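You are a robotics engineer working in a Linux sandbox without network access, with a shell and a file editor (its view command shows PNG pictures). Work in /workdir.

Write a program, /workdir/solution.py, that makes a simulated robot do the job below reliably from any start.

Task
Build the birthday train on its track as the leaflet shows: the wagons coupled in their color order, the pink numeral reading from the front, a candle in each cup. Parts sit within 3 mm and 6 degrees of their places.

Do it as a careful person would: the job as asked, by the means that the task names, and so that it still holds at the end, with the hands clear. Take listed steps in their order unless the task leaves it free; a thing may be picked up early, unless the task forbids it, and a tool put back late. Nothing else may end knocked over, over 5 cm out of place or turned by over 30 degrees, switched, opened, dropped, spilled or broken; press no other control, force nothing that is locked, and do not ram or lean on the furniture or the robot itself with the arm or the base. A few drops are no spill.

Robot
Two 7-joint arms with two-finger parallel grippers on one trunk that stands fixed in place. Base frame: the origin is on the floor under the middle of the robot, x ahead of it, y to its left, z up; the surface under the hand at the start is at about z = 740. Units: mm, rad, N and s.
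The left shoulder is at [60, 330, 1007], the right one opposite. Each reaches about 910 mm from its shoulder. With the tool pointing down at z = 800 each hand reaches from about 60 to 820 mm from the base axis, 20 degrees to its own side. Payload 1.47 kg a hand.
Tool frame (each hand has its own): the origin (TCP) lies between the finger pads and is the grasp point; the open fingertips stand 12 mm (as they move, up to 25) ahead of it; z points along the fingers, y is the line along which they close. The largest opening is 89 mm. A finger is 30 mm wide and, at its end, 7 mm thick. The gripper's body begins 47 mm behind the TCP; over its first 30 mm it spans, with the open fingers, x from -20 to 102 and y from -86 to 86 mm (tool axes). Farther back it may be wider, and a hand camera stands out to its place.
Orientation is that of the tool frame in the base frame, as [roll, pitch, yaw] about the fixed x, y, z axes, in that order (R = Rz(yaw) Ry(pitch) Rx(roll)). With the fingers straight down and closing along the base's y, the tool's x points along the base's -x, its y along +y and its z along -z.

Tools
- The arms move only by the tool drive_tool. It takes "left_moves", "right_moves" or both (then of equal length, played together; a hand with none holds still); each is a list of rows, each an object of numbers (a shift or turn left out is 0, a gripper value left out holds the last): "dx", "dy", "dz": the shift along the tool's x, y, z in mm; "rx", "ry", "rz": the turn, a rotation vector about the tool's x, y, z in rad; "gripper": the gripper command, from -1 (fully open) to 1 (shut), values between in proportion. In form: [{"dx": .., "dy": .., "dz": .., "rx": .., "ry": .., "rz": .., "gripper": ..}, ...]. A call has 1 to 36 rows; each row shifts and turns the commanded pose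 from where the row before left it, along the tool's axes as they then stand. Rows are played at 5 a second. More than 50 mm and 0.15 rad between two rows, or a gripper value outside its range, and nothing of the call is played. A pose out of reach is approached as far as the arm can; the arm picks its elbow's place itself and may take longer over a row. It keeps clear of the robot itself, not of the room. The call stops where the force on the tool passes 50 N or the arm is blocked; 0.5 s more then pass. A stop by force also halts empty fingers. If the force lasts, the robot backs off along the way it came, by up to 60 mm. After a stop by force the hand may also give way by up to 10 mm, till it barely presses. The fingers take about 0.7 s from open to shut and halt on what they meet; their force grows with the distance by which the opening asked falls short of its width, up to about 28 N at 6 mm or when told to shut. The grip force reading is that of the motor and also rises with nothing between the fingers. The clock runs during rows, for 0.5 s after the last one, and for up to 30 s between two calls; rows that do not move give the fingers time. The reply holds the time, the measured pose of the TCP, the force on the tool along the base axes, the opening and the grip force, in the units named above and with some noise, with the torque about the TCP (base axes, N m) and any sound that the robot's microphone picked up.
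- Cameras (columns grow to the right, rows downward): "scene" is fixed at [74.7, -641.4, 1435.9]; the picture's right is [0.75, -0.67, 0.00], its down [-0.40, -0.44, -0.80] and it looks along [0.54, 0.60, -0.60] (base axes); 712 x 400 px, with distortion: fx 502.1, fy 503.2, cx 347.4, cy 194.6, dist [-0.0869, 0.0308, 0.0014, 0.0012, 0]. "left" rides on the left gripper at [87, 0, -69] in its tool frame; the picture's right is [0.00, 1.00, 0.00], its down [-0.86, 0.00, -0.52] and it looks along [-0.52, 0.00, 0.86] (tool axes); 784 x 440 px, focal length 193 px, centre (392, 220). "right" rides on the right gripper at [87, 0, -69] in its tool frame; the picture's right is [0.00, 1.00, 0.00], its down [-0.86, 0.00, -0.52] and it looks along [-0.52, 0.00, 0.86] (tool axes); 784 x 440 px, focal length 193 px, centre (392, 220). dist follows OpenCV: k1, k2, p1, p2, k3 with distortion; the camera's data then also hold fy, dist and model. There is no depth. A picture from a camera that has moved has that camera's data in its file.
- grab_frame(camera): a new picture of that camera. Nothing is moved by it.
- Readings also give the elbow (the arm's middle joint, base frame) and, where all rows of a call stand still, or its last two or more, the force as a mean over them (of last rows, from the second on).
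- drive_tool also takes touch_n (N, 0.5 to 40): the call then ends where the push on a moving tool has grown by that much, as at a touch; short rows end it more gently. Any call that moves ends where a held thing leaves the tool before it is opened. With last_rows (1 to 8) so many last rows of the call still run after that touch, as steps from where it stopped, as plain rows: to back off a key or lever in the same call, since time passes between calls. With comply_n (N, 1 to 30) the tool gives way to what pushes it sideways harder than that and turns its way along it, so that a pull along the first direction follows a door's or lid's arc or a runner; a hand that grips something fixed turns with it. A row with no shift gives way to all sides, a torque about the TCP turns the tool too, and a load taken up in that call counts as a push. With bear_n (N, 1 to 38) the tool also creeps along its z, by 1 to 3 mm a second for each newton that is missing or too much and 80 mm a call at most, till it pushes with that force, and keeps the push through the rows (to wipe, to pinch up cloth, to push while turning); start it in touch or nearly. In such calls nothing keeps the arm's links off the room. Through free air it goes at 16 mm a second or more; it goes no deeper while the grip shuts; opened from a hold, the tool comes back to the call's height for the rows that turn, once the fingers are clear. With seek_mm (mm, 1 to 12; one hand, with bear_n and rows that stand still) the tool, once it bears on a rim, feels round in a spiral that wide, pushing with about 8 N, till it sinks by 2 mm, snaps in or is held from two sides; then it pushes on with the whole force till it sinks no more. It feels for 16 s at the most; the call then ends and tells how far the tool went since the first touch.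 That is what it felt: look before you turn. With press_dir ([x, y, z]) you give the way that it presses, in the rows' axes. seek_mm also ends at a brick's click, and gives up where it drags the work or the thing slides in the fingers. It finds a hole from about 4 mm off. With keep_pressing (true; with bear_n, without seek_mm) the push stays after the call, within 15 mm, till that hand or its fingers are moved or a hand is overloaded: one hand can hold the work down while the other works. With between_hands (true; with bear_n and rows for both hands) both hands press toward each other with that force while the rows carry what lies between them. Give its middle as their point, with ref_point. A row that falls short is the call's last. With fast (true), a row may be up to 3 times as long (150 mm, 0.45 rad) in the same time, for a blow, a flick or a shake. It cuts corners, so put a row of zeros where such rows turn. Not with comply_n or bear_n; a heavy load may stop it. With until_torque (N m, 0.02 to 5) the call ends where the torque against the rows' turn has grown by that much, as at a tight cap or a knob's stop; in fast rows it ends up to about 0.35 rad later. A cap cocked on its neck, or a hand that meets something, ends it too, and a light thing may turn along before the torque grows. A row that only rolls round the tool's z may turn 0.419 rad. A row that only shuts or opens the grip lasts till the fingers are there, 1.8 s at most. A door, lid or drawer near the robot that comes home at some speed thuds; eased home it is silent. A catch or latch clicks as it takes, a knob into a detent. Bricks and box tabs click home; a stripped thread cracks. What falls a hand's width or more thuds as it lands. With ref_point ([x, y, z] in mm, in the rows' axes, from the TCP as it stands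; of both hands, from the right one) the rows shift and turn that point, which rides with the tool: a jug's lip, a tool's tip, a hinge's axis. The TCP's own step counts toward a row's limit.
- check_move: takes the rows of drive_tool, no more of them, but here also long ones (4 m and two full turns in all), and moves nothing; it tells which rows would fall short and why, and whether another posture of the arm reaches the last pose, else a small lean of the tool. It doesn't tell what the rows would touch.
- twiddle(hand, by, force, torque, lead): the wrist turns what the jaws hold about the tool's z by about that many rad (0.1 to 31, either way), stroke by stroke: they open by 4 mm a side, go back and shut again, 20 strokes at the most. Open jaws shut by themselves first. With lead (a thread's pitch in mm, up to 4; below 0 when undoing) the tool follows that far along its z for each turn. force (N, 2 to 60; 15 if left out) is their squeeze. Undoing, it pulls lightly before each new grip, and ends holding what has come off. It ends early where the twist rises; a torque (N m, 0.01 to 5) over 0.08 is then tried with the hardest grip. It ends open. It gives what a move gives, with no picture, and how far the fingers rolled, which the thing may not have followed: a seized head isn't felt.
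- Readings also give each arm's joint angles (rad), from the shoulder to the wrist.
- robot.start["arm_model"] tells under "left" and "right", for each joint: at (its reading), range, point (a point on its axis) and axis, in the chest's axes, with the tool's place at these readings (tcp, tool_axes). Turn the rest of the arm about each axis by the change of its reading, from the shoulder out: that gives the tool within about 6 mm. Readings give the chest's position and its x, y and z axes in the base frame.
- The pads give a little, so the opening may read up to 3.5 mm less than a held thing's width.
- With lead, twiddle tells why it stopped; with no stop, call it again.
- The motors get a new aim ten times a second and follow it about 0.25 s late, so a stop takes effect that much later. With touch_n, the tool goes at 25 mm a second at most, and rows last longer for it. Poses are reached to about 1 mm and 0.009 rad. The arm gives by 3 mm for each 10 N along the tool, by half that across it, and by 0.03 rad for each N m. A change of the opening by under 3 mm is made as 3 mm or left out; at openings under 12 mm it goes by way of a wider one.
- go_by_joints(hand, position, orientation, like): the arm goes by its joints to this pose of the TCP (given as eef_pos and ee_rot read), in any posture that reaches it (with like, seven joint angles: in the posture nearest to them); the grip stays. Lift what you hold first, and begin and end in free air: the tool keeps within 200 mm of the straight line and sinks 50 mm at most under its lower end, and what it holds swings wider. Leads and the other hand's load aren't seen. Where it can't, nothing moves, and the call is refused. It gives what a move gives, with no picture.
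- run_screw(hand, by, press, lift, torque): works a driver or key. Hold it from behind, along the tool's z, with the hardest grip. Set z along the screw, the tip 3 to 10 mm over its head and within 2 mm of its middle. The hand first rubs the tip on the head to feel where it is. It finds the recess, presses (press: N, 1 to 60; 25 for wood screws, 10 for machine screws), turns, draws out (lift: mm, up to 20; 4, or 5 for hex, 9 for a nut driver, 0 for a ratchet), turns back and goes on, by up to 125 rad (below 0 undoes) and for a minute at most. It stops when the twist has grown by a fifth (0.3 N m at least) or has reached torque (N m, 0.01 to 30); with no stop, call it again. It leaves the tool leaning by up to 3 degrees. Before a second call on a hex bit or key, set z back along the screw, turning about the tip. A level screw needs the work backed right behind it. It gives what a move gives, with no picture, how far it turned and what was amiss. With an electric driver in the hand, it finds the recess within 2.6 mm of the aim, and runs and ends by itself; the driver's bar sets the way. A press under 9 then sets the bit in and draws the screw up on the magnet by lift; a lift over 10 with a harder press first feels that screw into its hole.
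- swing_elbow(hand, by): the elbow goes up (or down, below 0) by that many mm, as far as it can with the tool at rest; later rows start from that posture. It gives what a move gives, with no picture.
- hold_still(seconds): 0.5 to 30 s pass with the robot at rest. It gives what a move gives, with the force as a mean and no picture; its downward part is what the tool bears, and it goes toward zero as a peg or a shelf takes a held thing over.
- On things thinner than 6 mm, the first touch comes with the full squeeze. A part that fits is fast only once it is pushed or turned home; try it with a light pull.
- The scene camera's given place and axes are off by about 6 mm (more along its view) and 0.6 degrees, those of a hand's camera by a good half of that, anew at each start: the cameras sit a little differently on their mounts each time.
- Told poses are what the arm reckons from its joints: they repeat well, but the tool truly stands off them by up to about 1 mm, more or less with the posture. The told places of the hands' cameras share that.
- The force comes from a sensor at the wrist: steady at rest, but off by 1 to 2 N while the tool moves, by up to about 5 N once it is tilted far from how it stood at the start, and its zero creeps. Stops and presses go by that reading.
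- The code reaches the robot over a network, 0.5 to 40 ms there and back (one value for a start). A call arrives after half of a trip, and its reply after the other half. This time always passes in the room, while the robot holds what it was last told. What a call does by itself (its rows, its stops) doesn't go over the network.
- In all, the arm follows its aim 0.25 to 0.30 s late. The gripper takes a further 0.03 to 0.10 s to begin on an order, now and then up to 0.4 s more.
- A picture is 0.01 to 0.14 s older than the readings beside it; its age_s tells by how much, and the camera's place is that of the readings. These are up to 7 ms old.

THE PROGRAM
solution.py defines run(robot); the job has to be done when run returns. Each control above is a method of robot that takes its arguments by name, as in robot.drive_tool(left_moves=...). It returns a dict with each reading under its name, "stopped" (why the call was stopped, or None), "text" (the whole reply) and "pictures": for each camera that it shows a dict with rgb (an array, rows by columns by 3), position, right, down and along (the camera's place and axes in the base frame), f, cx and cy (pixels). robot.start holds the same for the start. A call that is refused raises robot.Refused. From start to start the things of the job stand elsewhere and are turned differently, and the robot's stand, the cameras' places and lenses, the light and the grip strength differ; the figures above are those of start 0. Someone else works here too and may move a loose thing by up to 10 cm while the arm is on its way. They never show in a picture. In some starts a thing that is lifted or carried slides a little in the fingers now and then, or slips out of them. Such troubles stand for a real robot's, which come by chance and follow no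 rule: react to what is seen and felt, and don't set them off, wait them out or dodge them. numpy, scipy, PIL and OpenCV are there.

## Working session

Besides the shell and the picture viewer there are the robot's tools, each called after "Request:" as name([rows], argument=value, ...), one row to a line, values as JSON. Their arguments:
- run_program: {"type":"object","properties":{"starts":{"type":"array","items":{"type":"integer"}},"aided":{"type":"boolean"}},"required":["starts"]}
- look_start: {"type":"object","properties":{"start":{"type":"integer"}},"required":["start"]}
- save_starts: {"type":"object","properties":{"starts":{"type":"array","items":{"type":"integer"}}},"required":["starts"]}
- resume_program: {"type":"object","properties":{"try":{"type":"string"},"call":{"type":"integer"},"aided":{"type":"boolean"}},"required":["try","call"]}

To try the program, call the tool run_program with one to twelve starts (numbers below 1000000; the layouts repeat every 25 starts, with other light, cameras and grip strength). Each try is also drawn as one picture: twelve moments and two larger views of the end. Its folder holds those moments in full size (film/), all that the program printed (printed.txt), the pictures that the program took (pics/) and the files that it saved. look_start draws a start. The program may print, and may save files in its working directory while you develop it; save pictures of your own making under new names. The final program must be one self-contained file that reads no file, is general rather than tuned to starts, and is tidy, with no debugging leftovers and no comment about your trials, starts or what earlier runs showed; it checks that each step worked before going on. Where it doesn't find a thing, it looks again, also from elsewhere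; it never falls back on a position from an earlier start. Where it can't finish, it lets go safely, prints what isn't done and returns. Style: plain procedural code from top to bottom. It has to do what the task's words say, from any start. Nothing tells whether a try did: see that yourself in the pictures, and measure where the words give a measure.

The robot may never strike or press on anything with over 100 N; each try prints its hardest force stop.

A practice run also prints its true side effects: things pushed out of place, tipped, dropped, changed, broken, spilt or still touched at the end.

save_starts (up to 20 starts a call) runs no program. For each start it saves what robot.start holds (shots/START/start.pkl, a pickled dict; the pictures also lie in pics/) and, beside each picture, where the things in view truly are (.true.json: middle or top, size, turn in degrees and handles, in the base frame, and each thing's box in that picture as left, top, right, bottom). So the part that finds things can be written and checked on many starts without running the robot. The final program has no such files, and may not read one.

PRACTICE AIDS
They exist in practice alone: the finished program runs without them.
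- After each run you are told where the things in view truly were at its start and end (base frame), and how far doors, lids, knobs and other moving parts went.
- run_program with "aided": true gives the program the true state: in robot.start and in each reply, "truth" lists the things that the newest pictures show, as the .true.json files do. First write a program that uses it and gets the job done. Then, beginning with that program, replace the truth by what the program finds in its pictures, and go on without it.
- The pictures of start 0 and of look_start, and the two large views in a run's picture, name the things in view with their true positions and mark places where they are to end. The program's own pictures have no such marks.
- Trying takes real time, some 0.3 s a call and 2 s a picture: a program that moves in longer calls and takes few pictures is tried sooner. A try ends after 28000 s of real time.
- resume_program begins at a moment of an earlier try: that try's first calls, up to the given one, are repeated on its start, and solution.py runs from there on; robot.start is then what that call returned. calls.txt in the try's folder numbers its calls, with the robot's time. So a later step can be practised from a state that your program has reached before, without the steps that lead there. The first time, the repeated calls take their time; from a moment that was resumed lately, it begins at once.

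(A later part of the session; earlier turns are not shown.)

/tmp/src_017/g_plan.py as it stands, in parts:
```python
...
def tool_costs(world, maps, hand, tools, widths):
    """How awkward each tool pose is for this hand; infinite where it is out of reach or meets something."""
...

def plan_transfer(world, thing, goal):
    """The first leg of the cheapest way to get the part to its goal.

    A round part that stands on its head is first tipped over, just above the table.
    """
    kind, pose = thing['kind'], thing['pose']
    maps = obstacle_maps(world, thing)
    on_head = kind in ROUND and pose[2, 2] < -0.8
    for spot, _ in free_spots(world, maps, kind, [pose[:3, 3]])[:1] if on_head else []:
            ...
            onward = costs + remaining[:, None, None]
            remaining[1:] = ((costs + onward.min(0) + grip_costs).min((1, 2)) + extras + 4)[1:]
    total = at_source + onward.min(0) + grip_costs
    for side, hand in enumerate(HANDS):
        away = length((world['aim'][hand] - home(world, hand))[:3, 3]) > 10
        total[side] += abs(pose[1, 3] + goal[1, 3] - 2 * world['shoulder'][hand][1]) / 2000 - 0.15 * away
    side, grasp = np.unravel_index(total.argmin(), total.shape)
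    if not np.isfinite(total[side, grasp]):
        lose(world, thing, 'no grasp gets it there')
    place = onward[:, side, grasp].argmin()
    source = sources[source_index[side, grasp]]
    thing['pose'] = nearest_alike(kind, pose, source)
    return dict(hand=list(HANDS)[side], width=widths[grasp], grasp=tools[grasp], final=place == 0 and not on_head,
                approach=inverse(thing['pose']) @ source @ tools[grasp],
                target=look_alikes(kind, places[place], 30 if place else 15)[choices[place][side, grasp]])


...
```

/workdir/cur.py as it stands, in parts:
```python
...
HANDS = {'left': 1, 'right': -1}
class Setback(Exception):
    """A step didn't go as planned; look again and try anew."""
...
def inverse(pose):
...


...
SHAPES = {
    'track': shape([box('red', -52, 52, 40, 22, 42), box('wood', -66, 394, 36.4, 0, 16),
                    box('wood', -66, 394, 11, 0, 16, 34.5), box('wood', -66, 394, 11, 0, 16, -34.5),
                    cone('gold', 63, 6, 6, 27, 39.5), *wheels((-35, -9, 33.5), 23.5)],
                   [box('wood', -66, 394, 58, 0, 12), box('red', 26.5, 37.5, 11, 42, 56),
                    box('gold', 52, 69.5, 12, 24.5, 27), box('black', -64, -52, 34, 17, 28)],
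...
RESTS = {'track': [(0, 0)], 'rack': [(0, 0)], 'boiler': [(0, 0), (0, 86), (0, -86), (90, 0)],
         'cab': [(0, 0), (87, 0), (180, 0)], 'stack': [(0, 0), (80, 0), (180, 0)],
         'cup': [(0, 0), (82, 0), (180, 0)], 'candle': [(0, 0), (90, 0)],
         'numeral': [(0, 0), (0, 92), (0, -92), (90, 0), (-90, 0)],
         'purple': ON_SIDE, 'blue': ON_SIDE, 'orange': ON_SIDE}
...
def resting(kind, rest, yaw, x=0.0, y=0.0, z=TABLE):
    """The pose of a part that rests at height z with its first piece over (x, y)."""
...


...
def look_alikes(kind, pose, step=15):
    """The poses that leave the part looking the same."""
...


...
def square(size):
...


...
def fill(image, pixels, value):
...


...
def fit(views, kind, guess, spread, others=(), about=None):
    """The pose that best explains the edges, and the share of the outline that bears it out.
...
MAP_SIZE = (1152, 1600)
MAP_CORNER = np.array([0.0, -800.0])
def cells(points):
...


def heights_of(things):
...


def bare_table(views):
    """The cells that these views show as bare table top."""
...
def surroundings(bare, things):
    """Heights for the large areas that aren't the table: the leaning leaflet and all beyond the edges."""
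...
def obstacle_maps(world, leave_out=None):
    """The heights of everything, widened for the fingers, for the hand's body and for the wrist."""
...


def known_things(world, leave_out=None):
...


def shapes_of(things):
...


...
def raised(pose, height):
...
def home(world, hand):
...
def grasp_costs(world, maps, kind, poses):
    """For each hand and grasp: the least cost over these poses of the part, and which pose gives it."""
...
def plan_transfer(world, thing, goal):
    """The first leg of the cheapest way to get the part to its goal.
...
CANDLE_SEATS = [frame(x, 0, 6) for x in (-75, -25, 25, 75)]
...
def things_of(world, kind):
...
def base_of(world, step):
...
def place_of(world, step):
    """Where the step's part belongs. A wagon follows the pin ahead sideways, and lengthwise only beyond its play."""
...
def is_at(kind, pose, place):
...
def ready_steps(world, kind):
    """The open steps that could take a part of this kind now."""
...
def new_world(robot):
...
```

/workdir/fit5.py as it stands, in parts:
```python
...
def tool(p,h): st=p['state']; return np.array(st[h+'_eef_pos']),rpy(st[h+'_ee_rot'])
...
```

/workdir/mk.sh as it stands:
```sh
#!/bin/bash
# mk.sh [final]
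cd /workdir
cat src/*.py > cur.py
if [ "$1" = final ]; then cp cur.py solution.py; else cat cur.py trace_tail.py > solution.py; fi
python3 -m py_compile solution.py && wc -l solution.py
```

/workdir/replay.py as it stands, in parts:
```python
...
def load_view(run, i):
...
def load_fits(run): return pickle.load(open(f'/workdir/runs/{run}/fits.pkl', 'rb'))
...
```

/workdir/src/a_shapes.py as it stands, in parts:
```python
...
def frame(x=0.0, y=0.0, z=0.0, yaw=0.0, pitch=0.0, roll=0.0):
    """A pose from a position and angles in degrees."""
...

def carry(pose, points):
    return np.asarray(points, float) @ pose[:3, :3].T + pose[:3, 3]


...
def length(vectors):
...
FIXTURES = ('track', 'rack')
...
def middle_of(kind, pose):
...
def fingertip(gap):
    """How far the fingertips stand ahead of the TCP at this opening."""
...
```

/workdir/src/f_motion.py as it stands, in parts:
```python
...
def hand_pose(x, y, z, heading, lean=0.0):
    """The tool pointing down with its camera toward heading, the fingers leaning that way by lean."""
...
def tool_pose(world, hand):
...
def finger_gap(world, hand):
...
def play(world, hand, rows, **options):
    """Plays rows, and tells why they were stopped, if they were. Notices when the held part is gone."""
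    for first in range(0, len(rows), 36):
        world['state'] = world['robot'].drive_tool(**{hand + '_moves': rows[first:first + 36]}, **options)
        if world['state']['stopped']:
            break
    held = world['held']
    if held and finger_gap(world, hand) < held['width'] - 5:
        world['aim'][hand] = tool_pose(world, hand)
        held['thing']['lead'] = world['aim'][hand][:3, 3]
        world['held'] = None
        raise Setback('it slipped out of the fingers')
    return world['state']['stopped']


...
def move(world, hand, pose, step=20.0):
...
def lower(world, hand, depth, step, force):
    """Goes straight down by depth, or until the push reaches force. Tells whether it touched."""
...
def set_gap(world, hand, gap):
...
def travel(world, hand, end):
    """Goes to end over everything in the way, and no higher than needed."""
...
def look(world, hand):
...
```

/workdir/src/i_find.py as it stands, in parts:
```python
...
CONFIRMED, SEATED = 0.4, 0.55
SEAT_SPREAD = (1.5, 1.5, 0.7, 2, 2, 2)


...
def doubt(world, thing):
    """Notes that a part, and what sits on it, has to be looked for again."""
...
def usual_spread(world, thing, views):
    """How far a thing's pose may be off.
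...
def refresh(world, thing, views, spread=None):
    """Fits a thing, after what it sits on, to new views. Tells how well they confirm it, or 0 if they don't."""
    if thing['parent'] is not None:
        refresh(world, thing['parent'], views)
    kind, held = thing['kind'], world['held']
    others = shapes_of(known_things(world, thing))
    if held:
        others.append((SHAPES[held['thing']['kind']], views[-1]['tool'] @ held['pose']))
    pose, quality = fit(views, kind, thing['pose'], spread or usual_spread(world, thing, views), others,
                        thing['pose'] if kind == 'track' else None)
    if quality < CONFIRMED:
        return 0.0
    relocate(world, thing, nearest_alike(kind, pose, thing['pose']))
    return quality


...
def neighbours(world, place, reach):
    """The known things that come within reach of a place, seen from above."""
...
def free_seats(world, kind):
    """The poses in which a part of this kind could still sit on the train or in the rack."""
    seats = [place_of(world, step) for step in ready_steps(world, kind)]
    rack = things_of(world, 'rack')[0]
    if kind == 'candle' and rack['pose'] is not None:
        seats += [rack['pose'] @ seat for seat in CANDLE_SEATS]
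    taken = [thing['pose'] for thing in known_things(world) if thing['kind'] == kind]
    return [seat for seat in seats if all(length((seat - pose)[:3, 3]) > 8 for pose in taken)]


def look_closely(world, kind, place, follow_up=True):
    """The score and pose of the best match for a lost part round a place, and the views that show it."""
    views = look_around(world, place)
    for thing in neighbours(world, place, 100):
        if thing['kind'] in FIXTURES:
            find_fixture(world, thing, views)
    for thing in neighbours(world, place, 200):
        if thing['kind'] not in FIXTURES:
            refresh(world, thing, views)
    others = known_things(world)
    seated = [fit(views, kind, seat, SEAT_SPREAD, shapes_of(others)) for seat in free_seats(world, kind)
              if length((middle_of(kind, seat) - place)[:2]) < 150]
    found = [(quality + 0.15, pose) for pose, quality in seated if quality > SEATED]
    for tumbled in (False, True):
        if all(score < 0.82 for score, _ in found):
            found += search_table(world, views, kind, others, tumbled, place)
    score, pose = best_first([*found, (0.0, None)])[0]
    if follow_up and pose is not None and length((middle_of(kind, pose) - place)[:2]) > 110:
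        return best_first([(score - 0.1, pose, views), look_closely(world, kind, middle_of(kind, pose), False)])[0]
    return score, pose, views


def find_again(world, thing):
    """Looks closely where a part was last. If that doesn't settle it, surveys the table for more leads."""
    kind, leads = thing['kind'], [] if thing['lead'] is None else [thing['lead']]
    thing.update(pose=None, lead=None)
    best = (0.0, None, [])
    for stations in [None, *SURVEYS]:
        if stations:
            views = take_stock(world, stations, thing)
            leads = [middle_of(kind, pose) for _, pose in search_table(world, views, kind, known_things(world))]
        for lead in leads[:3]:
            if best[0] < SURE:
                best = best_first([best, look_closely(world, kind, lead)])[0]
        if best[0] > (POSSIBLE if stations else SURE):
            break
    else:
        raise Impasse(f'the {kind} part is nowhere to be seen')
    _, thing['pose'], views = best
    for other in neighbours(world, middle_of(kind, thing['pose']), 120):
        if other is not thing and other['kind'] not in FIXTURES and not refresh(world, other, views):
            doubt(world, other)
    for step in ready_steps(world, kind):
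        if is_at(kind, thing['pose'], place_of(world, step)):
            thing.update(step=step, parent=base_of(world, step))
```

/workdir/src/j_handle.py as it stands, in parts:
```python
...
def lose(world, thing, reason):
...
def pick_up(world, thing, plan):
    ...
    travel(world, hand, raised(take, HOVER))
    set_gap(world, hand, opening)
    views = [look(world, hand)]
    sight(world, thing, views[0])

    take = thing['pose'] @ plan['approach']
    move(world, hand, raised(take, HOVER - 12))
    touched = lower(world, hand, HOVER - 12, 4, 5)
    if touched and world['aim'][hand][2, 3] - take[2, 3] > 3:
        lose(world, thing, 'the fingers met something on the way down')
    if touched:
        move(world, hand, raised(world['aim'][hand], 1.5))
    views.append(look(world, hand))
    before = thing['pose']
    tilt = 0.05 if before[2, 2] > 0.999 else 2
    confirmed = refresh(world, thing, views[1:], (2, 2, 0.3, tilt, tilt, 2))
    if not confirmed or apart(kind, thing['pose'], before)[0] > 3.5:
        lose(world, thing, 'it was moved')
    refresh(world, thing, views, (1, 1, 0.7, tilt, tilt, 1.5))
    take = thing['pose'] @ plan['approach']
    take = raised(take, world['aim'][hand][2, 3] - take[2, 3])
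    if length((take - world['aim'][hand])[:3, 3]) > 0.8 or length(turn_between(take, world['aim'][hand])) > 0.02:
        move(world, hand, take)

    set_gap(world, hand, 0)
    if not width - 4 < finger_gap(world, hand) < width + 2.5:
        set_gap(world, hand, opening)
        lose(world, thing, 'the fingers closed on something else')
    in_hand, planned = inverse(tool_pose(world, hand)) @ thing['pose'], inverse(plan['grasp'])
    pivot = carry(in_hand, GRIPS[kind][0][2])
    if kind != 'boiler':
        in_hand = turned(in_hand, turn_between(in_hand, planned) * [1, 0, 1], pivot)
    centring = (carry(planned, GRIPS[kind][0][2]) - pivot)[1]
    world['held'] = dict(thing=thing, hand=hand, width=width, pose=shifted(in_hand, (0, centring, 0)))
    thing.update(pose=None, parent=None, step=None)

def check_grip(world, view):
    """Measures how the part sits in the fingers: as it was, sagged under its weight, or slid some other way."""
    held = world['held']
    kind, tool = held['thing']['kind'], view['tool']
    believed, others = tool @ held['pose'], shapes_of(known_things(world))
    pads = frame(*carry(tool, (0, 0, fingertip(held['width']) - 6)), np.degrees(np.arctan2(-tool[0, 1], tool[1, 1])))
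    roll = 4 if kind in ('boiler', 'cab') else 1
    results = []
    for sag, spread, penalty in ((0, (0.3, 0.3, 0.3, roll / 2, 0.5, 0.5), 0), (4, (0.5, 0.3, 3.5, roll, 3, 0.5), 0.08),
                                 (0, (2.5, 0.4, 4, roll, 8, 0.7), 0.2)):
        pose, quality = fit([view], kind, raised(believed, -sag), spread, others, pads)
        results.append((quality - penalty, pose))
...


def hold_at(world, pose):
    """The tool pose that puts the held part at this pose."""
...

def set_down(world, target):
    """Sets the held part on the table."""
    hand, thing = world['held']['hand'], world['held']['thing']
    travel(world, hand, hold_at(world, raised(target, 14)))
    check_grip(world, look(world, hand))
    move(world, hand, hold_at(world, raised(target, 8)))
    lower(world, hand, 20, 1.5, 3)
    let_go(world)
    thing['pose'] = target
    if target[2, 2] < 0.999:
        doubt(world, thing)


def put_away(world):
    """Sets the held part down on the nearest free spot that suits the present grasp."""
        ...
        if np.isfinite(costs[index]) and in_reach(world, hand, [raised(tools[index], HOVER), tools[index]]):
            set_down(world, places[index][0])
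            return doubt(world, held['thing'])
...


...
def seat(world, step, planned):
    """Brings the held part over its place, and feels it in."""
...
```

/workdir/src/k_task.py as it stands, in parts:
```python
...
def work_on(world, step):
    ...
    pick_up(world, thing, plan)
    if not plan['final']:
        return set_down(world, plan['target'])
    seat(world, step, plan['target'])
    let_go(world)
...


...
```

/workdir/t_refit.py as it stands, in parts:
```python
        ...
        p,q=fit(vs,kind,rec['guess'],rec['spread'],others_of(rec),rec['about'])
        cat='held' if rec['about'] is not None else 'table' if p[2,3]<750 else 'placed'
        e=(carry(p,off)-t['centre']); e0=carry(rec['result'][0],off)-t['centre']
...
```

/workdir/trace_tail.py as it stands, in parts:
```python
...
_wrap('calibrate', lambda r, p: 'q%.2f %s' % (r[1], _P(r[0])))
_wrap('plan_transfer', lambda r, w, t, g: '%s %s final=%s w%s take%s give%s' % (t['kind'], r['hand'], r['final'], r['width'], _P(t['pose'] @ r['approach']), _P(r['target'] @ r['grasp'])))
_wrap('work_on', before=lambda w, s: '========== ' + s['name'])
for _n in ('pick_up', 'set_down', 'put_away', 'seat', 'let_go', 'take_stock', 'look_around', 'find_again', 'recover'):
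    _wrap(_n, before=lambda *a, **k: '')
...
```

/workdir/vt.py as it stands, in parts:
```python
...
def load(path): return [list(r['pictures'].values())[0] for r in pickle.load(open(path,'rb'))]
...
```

View /workdir/view/c2.png

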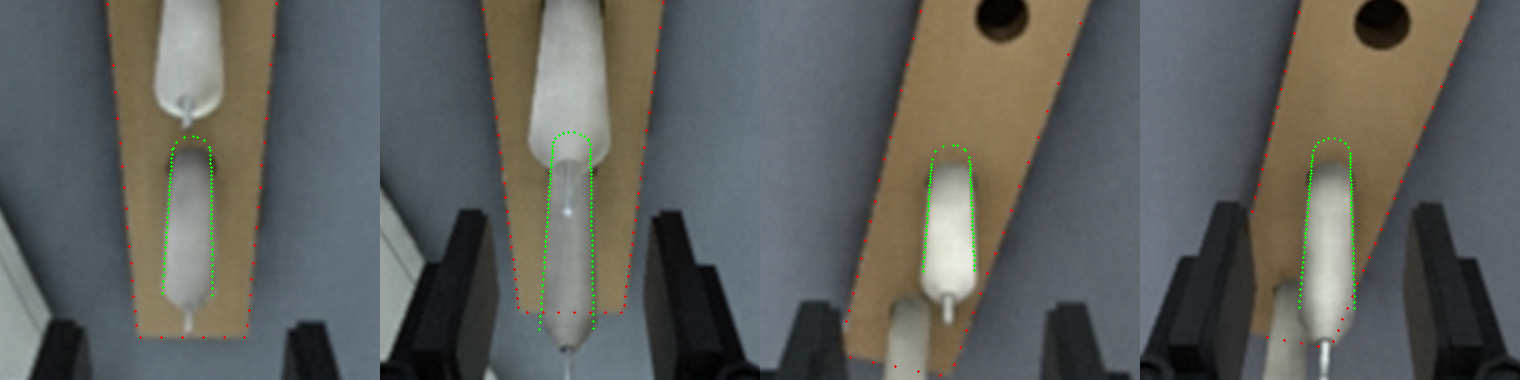

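```bash
cd /workdir && export OMP_NUM_THREADS=1 && python3 - <<'E'
def sub(p,a,b):
    s=open(p).read(); assert a in s,(p,a); open(p,'w').write(s.replace(a,b))
sub('src/i_find.py','''    pose, quality = fit(views, kind, thing['pose'], spread or usual_spread(world, thing, views), others,
                        thing['pose'] if kind == 'track' else None)
''','''    about = thing['pose'] if kind == 'track' else level_frame(thing['pose'][:3, 3], views[-1]['tool'])
    if thing['parent'] and thing['parent']['kind'] == 'rack':
        spread = RACK_SPREAD
    pose, quality = fit(views, kind, thing['pose'], spread or usual_spread(world, thing, views), others, about)
''')
sub('src/i_find.py','''SEAT_SPREAD = (1.5, 1.5, 0.7, 2, 2, 2)
''','''# How far a part may be off its seat. Along the line of sight the rack tells better than a candle where that stands.
SEAT_SPREAD = (1.5, 1.5, 0.7, 2, 2, 2)
RACK_SPREAD = (0.05, 1.2, 0.05, 0.05, 0.05, 0.05)
''')
sub('src/i_find.py','''    """The poses in which a part of this kind could still sit on the train or in the rack."""
    seats = [place_of(world, step) for step in ready_steps(world, kind)]
    rack = things_of(world, 'rack')[0]
    if kind == 'candle' and rack['pose'] is not None:
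        seats += [rack['pose'] @ seat for seat in CANDLE_SEATS]
    taken = [thing['pose'] for thing in known_things(world) if thing['kind'] == kind]
    return [seat for seat in seats if all(length((seat - pose)[:3, 3]) > 8 for pose in taken)]
''','''    """The pose, parent and step that a part of this kind would have in each free seat of the train or the rack."""
    seats = [dict(pose=place_of(world, step), parent=base_of(world, step), step=step)
             for step in ready_steps(world, kind)]
    rack = things_of(world, 'rack')[0]
    if kind == 'candle' and rack['pose'] is not None:
        seats += [dict(pose=rack['pose'] @ seat, parent=rack, step=None) for seat in CANDLE_SEATS]
    taken = [thing['pose'] for thing in known_things(world) if thing['kind'] == kind]
    return [seat for seat in seats if all(length((seat['pose'] - pose)[:3, 3]) > 8 for pose in taken)]
''')
sub('src/i_find.py','''    seated = [fit(views, kind, seat, SEAT_SPREAD, shapes_of(others)) for seat in free_seats(world, kind)
              if length((middle_of(kind, seat) - place)[:2]) < 150]
''','''    seated = [fit(views, kind, seat['pose'], SEAT_SPREAD, shapes_of(others)) for seat in free_seats(world, kind)
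              if length((seat['pose'][:3, 3] - place)[:2]) < 150]
''')
sub('src/i_find.py','''    _, thing['pose'], views = best
    for other in neighbours(world, middle_of(kind, thing['pose']), 120):
        if other is not thing and other['kind'] not in FIXTURES and not refresh(world, other, views):
            doubt(world, other)
    for step in ready_steps(world, kind):
        if is_at(kind, thing['pose'], place_of(world, step)):
            thing.update(step=step, parent=base_of(world, step))
''','''    _, pose, views = best
    thing.update(next((seat for seat in free_seats(world, kind) if is_at(kind, pose, seat['pose'])), dict(pose=pose)))
    for other in neighbours(world, middle_of(kind, pose), 120):
        if other is not thing and other['kind'] not in FIXTURES and not refresh(world, other, views):
            doubt(world, other)
''')
sub('src/a_shapes.py','''def carry(pose, points):''','''def level_frame(point, tool):
    """An upright frame at this point, with its y as near as may be along the tool's."""
    return frame(*point, np.degrees(np.arctan2(-tool[0, 1], tool[1, 1])))


def carry(pose, points):''')
sub('src/j_handle.py','''    pads = frame(*carry(tool, (0, 0, fingertip(held['width']) - 6)), np.degrees(np.arctan2(-tool[0, 1], tool[1, 1])))
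''','''    pads = level_frame(carry(tool, (0, 0, fingertip(held['width']) - 6)), tool)
''')
sub('t_refit.py',"cat='held' if rec['about'] is not None else","cat='held' if rec['about'] is not None and length(rec['about'][:3,3]-rec['guess'][:3,3])>1 else")
E
./mk.sh; python3 stats.py 017 | sed -E 's/ [a-z0-9]+[LR][*/0-9]*( |$)/ /g; s/ [a-z0-9]+[LR][*/0-9]*( |$)/ /g'
```

```text
1748 solution.py
1: boil purpL1 cp1R1 cn1R/101 
3: purpL1 cp1R1 cn1R/101[its place is not as ex] oran cp3 cp3 cp3 cp3[no grasp gets it there] cp3 cp3[no grasp gets it there] cp3 cp3 cp3[no grasp gets it there] cp3 cp3[no grasp gets it there] cp3 cp3[no grasp gets it there] cp3 cp3[no grasp gets it there] cp3 cp3[no grasp gets it there] cp3 cp3[no grasp gets it there]
10: purpL1 blueL[it slipped out of the ] blue blueL[it slipped out of the ] blue cp1R1 cn1R/101 
12: purpL1 cp1R1 cn1R/101 
13: purpL1 cp1R/101 cn1R1 
14: purpL1 cp1L1 cn1R1 
17: purpL1 cp1R1 cn1R/101 
19: boil purpL1 cp1R[it is no longer there] cp1 cp1R[it slipped out of the ] cp1 cp4R1 cn4R/101
23: boil purpL9 cp1R1 cn1R1 
24: boil boilL[it is no longer there] boil purpL1 cp1R1 cp2R[it slipped out of the ] cp2 cp4R1 cn4R1
{'boiler': (np.float64(3.7), 18), 'cab': (np.float64(1.4), 3), 'stack': (np.float64(2.2), 11), 'purple': (np.float64(1.8), 9), 'blue': (np.float64(1.0), 1), 'orange': (np.float64(1.0), 1), 'numeral': (np.float64(3.6), 13), 'cup': (np.float64(1.4), 10), 'candle': (np.float64(1.0), 1)}
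```

```bash
cd /workdir && export OMP_NUM_THREADS=1 && cat > t_rest.py <<'E'
import sys
from replay import *
import types
def fake_world(run):
    st=pickle.load(open('shots/0/start.pkl','rb')); robot=types.SimpleNamespace(start=st)
    world=new_world(robot); F=load_fits(run)
    views=[load_view(run,i) for i in range(8)]
    for f in F[:10]:
        for thing,(s,p) in zip(things_of(world,f['kind']),f['result']): thing['pose']=p
    rack=world['things'][1]
    for c,s in zip(things_of(world,'candle'),CANDLE_SEATS): c.update(pose=rack['pose']@s,parent=rack)
    world['bare']=bare_table(views); world['surroundings']=surroundings(world['bare'],known_things(world))
    for h in HANDS: world['aim'][h]=home(world,h)
    return world
def advance(world,upto):
    for step in world['steps']:
        if step['kind']==upto: return step
        t=[t for t in things_of(world,step['kind']) if t['step'] is None][0]
        t.update(pose=place_of(world,step),step=step,parent=base_of(world,step))
def awkward(world,thing,rest,rng,on_track):
    kind=thing['kind']; thing['pose']=None; H=heights_of(known_things(world)); track=world['things'][0]['pose']
    def under(p):
        m=np.zeros(MAP_SIZE,np.uint8)
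        for _,pts in SHAPES[kind]['solids']: fill(m,(carry(p,pts)[:,:2]-MAP_CORNER)[:,::-1],1)
        return H[m>0], H[cv2.dilate(m,square(7))>0]
    for _ in range(5000):
        if on_track: c=carry(track,(rng.uniform(70,390),rng.uniform(-35,35),0))
        else: c=carry(track,(rng.uniform(-120,450),rng.uniform(-100,260),0))
        p=resting(kind,rest,rng.uniform(0,360),*c[:2]); a,b=under(p)
        if on_track and a.max()<=16 and (a>0).mean()>.8: return raised(p,16)
        if not on_track and a.max()==0 and b.max()>0: return p
if __name__=='__main__':
  rng=np.random.default_rng(1)
  for kind in sys.argv[1:]:
    world=fake_world('015_start0'); step=advance(world,kind); thing=things_of(world,kind)[0]; thing['parent']=None
    for rest in RESTS[kind]:
      for on_track in (False,True):
        out=[]; t0=time.time()
        for n in range(8):
            p=awkward(world,thing,rest,rng,on_track)
            if p is None: out.append('-'); break
            thing['pose']=p
            try:
                plan=plan_transfer(world,thing,place_of(world,step)); out.append('F' if plan['final'] else 'r' if plan.get('rough') else 's')
            except Setback: out.append('X')
        print(kind,rest,'on' if on_track else 'by',''.join(out),'[%.0fs]'%(time.time()-t0),flush=True)
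E
(timeout 560 python3 t_rest.py cup candle stack cab > /tmp/r1.txt 2>&1 &) ; timeout 560 python3 t_rest.py boiler numeral blue > /tmp/r2.txt 2>&1; sleep 5; cat /tmp/r1.txt /tmp/r2.txt
```

```text
cup (0, 0) by FFFFFFFF [3s]
cup (0, 0) on FXXFFFFF [4s]
cup (82, 0) by ssssssss [51s]
cup (82, 0) on sFsXXssX [50s]
cup (180, 0) by ssXsssss [18s]
cup (180, 0) on sssXsXss [23s]
candle (0, 0) by FFFFFFFF [3s]
candle (0, 0) on FFFFFFFF [3s]
candle (90, 0) by FFsXssFs [28s]
boiler (0, 0) by FFFFFFFF [1s]
boiler (0, 0) on FFFFFFFF [0s]
boiler (0, 86) by FXFFsssF [5s]
boiler (0, 86) on FFFsFFFF [2s]
boiler (0, -86) by FsFFsFFF [3s]
boiler (0, -86) on FFFFFFFF [0s]
boiler (90, 0) by FFFsFFFs [3s]
boiler (90, 0) on FsFFFFFF [2s]
numeral (0, 0) by FFFFFFFF [1s]
numeral (0, 0) on FFFFFFFF [1s]
numeral (0, 92) by sFsssXsX [17s]
numeral (0, 92) on - [8s]
numeral (0, -92) by sFssssss [18s]
numeral (0, -92) on - [8s]
numeral (90, 0) by sssssXss [17s]
numeral (90, 0) on ssFsssFs [20s]
numeral (-90, 0) by FFssFFsF [6s]
numeral (-90, 0) on FFFsFsss [10s]
blue (0, 0) by FFFFFFFF [1s]
blue (0, 0) on FFFFFFFF [0s]
blue (0, 90) by ssFssssF [10s]
blue (0, 90) on sFFFFFFF [10s]
blue (0, -90) by FFFFsFss [9s]
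blue (0, -90) on FFFFFFFF [10s]
blue (0, 180) by ssssXsss [10s]
blue (0, 180) on ssssssss [10s]
```

```bash
cd /workdir && export OMP_NUM_THREADS=1 && cat /tmp/r1.txt | tail -8; python3 - <<'E'
def sub(p,a,b):
    s=open(p).read(); assert a in s,(p,a); open(p,'w').write(s.replace(a,b))
sub('src/g_plan.py','''def plan_transfer(world, thing, goal):''','''def rough_plan(world, maps, thing):
    """A pinch from above at any turn, good enough to lift the part out of a tight spot."""
    kind, pose = thing['kind'], thing['pose']
    middle, options = carry(pose, SHAPES[kind]['solids'][0][1].mean(0)), []
    for heading, lean, side, depth in itertools.product(range(0, 360, 10), (0, 20, 40), range(-12, 13, 6), (0, 2, 4)):
        across = carry(inverse(frame(*middle, heading)) @ pose, SHAPES[kind]['points'])[:, 1]
        width = np.ceil(np.ptp(across))
        tool = (frame(*middle, heading) @ hand_pose(0, (across.min() + across.max()) / 2, 0, 0, lean)
                @ frame(side, 0, depth - fingertip(min(width, 89))))
        options.append((tool, min(width, 89), np.inf if width > 80 else width / 30 + abs(side) / 6 - depth / 2))
    tools, widths, grip_costs = map(np.array, zip(*options))
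    total = np.array([tool_costs(world, maps, hand, tools, widths) + grip_costs for hand in HANDS])
    side, best = np.unravel_index(total.argmin(), total.shape)
    if not np.isfinite(total[side, best]):
        world['banned'] = []
        lose(world, thing, 'the fingers have no room round it')
    grasp = inverse(pose) @ tools[best]
    return dict(hand=list(HANDS)[side], width=widths[best], grasp=grasp, approach=grasp, target=pose, leg='rough')


def plan_transfer(world, thing, goal):''')
sub('src/g_plan.py','''        lose(world, thing, 'no grasp gets it there')
''','''        return rough_plan(world, maps, thing)
''')
sub('src/g_plan.py','''    return dict(hand=list(HANDS)[side], width=widths[grasp], grasp=tools[grasp], final=place == 0 and not on_head,
                approach=inverse(thing['pose']) @ source @ tools[grasp],
''','''    return dict(hand=list(HANDS)[side], width=widths[grasp], grasp=tools[grasp],
                approach=inverse(thing['pose']) @ source @ tools[grasp], leg='stopover' if place or on_head else 'last',
''')
sub('src/k_task.py','''    if not plan['final']:
        return set_down(world, plan['target'])
''','''    if plan['leg'] == 'rough':
        return put_away(world)
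    if plan['leg'] == 'stopover':
        return set_down(world, plan['target'])
''')
sub('src/f_motion.py','''    if held and finger_gap(world, hand) < held['width'] - 5:
        world['aim'][hand] = tool_pose(world, hand)
        held['thing']['lead']''','''    if held and finger_gap(world, hand) < held['width'] - 5:
        world['state'] = world['robot'].hold_still(seconds=1)
        world['aim'][hand] = tool_pose(world, hand)
        if finger_gap(world, hand) > 4:
            held['width'] = finger_gap(world, hand) + 1
            raise Setback('it has turned in the fingers')
        held['thing']['lead']''')
sub('src/j_handle.py','''    if touched and world['aim'][hand][2, 3] - take[2, 3] > 3:
''','''    if touched and world['aim'][hand][2, 3] - take[2, 3] > 3:
        world['banned'].append((hand, take))
''')
sub('src/j_handle.py','''    if not width - 4 < finger_gap(world, hand) < width + 2.5:
        set_gap(world, hand, opening)
''','''    if plan['leg'] == 'rough':
        world['banned'].append((hand, take))
        width = np.clip(finger_gap(world, hand) + 1, 10, width)
    if not width - 4 < finger_gap(world, hand) < width + 2.5:
        world['banned'].append((hand, take))
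        set_gap(world, hand, opening)
''')
sub('src/j_handle.py','''def set_down(world, target):
    """Sets the held part on the table."""
    hand, thing = world['held']['hand'], world['held']['thing']
    travel(world, hand, hold_at(world, raised(target, 14)))
    check_grip(world, look(world, hand))
    move(world, hand, hold_at(world, raised(target, 8)))
    lower(world, hand, 20, 1.5, 3)
''','''def set_down(world, target, margin=8):
    """Sets the held part on the table, feeling its way down from margin over it."""
    hand, thing = world['held']['hand'], world['held']['thing']
    travel(world, hand, hold_at(world, raised(target, margin + 6)))
    check_grip(world, look(world, hand))
    move(world, hand, hold_at(world, raised(target, margin)))
    lower(world, hand, margin + 12, 1.5, 3)
''')
sub('src/j_handle.py',"set_down(world, places[index][0])","set_down(world, places[index][0], 35)")
sub('trace_tail.py',"r['final'], r['width']","r['leg'] == 'last', r['width']")
sub('trace_tail.py',"for _n in ('pick_up',","for _n in ('rough_plan', 'pick_up',")
sub('t_rest.py',"'F' if plan['final'] else 'r' if plan.get('rough') else 's'","{'last':'F','rough':'r','stopover':'s'}[plan['leg']]")
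E
(timeout 560 python3 t_rest.py cup candle > /tmp/r1.txt 2>&1 &) ; timeout 560 python3 t_rest.py boiler numeral blue > /tmp/r2.txt 2>&1; sleep 5; cat /tmp/r1.txt /tmp/r2.txt | grep -E "[rX][a-zA-Z]* \[|Error|Trace"
```

```text
cup (180, 0) by ssXsssss [18s]
cup (180, 0) on sssXsXss [23s]
candle (0, 0) by FFFFFFFF [3s]
candle (0, 0) on FFFFFFFF [3s]
candle (90, 0) by FFsXssFs [28s]
candle (90, 0) on FFFsssss [48s]
stack (0, 0) by FFFFFFFF [2s]
stack (0, 0) on FFFFFFFF [1s]grep: (standard input): binary file matches
```

```bash
cd /workdir && pgrep -af t_rest; cat /tmp/r1.txt /tmp/r2.txt | tr -d '\000' | grep -aE "[rX][a-zA-Z]* \[|Error|Trace"
```

```text
cup (0, 0) on FXXFFFFF [7s]
cup (82, 0) on sFsrXssX [63s]
cup (180, 0) by ssXsssss [17s]
cup (180, 0) on sssXsXss [22s]
candle (90, 0) by FFsrssFs [27s]
stack (80, 0) by FsXssXsF [38s]
boiler (0, 86) by FrFFsssF [8s]
numeral (0, 92) by sFsssrsX [28s]
numeral (90, 0) by sssssrss [24s]
blue (0, 180) by ssssrsss [9s]
```

```bash
cd /workdir && export OMP_NUM_THREADS=1 && cat > /tmp/x1.py <<'E'
import sys; sys.path.insert(0,'/workdir')
from t_rest import *
rng=np.random.default_rng(2); ims=[]
for kind,rests in (('cup',[(0,0),(82,0),(180,0)]),('stack',[(80,0)])):
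  world=fake_world('015_start0'); step=advance(world,kind); thing=things_of(world,kind)[0]; thing['parent']=None; track=world['things'][0]['pose']
  for rest in rests:
    for on in (False,True):
      out=[]
      for n in range(16):
        p=awkward(world,thing,rest,rng,on); thing['pose']=p; maps=obstacle_maps(world,thing)
        try: rough_plan(world,maps,thing)
        except Setback:
            c=grasp_costs(world,maps,kind,look_alikes(kind,p))[0]
            if np.isfinite(c).any(): continue
            out.append(np.round(carry(inverse(track),middle_of(kind,p))[:2]).tolist())
            thing['pose']=p; H=heights_of(known_things(world)); i,j=cells(p[:3,3]); ims.append(cv2.resize(np.clip(H[i-60:i+60,j-60:j+60]*4.,0,255).astype(np.uint8),(240,240),interpolation=0))
      print(kind,rest,on,out,flush=True)
ims=ims[:15]+[ims[0]*0]*(-len(ims[:15])%5)
cv2.imwrite('/workdir/view/x1.png',np.vstack([np.hstack(ims[i:i+5]) for i in range(0,len(ims),5)]))
E
time python3 /tmp/x1.py
```

```text
cup (0, 0) False []
cup (0, 0) True [[163.0, 27.0], [168.0, 32.0]]
cup (82, 0) False [[399.0, 255.0], [431.0, 244.0]]
cup (82, 0) True [[267.0, -29.0]]
cup (180, 0) False []
cup (180, 0) True [[266.0, 28.0]]
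stack (80, 0) False [[17.0, 166.0]]
stack (80, 0) True []
real	0m20.955s
user	0m20.773s
sys	0m0.180s
```

View /workdir/view/x1.png

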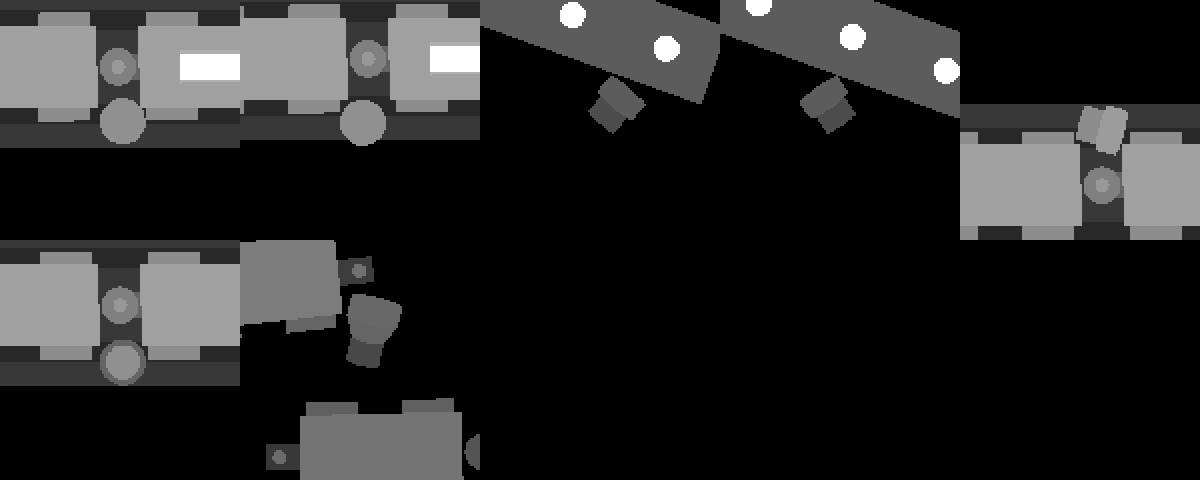

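```bash
cd /workdir && pkill -f t_rest; ./mk.sh
```

```text
1779 solution.py
```

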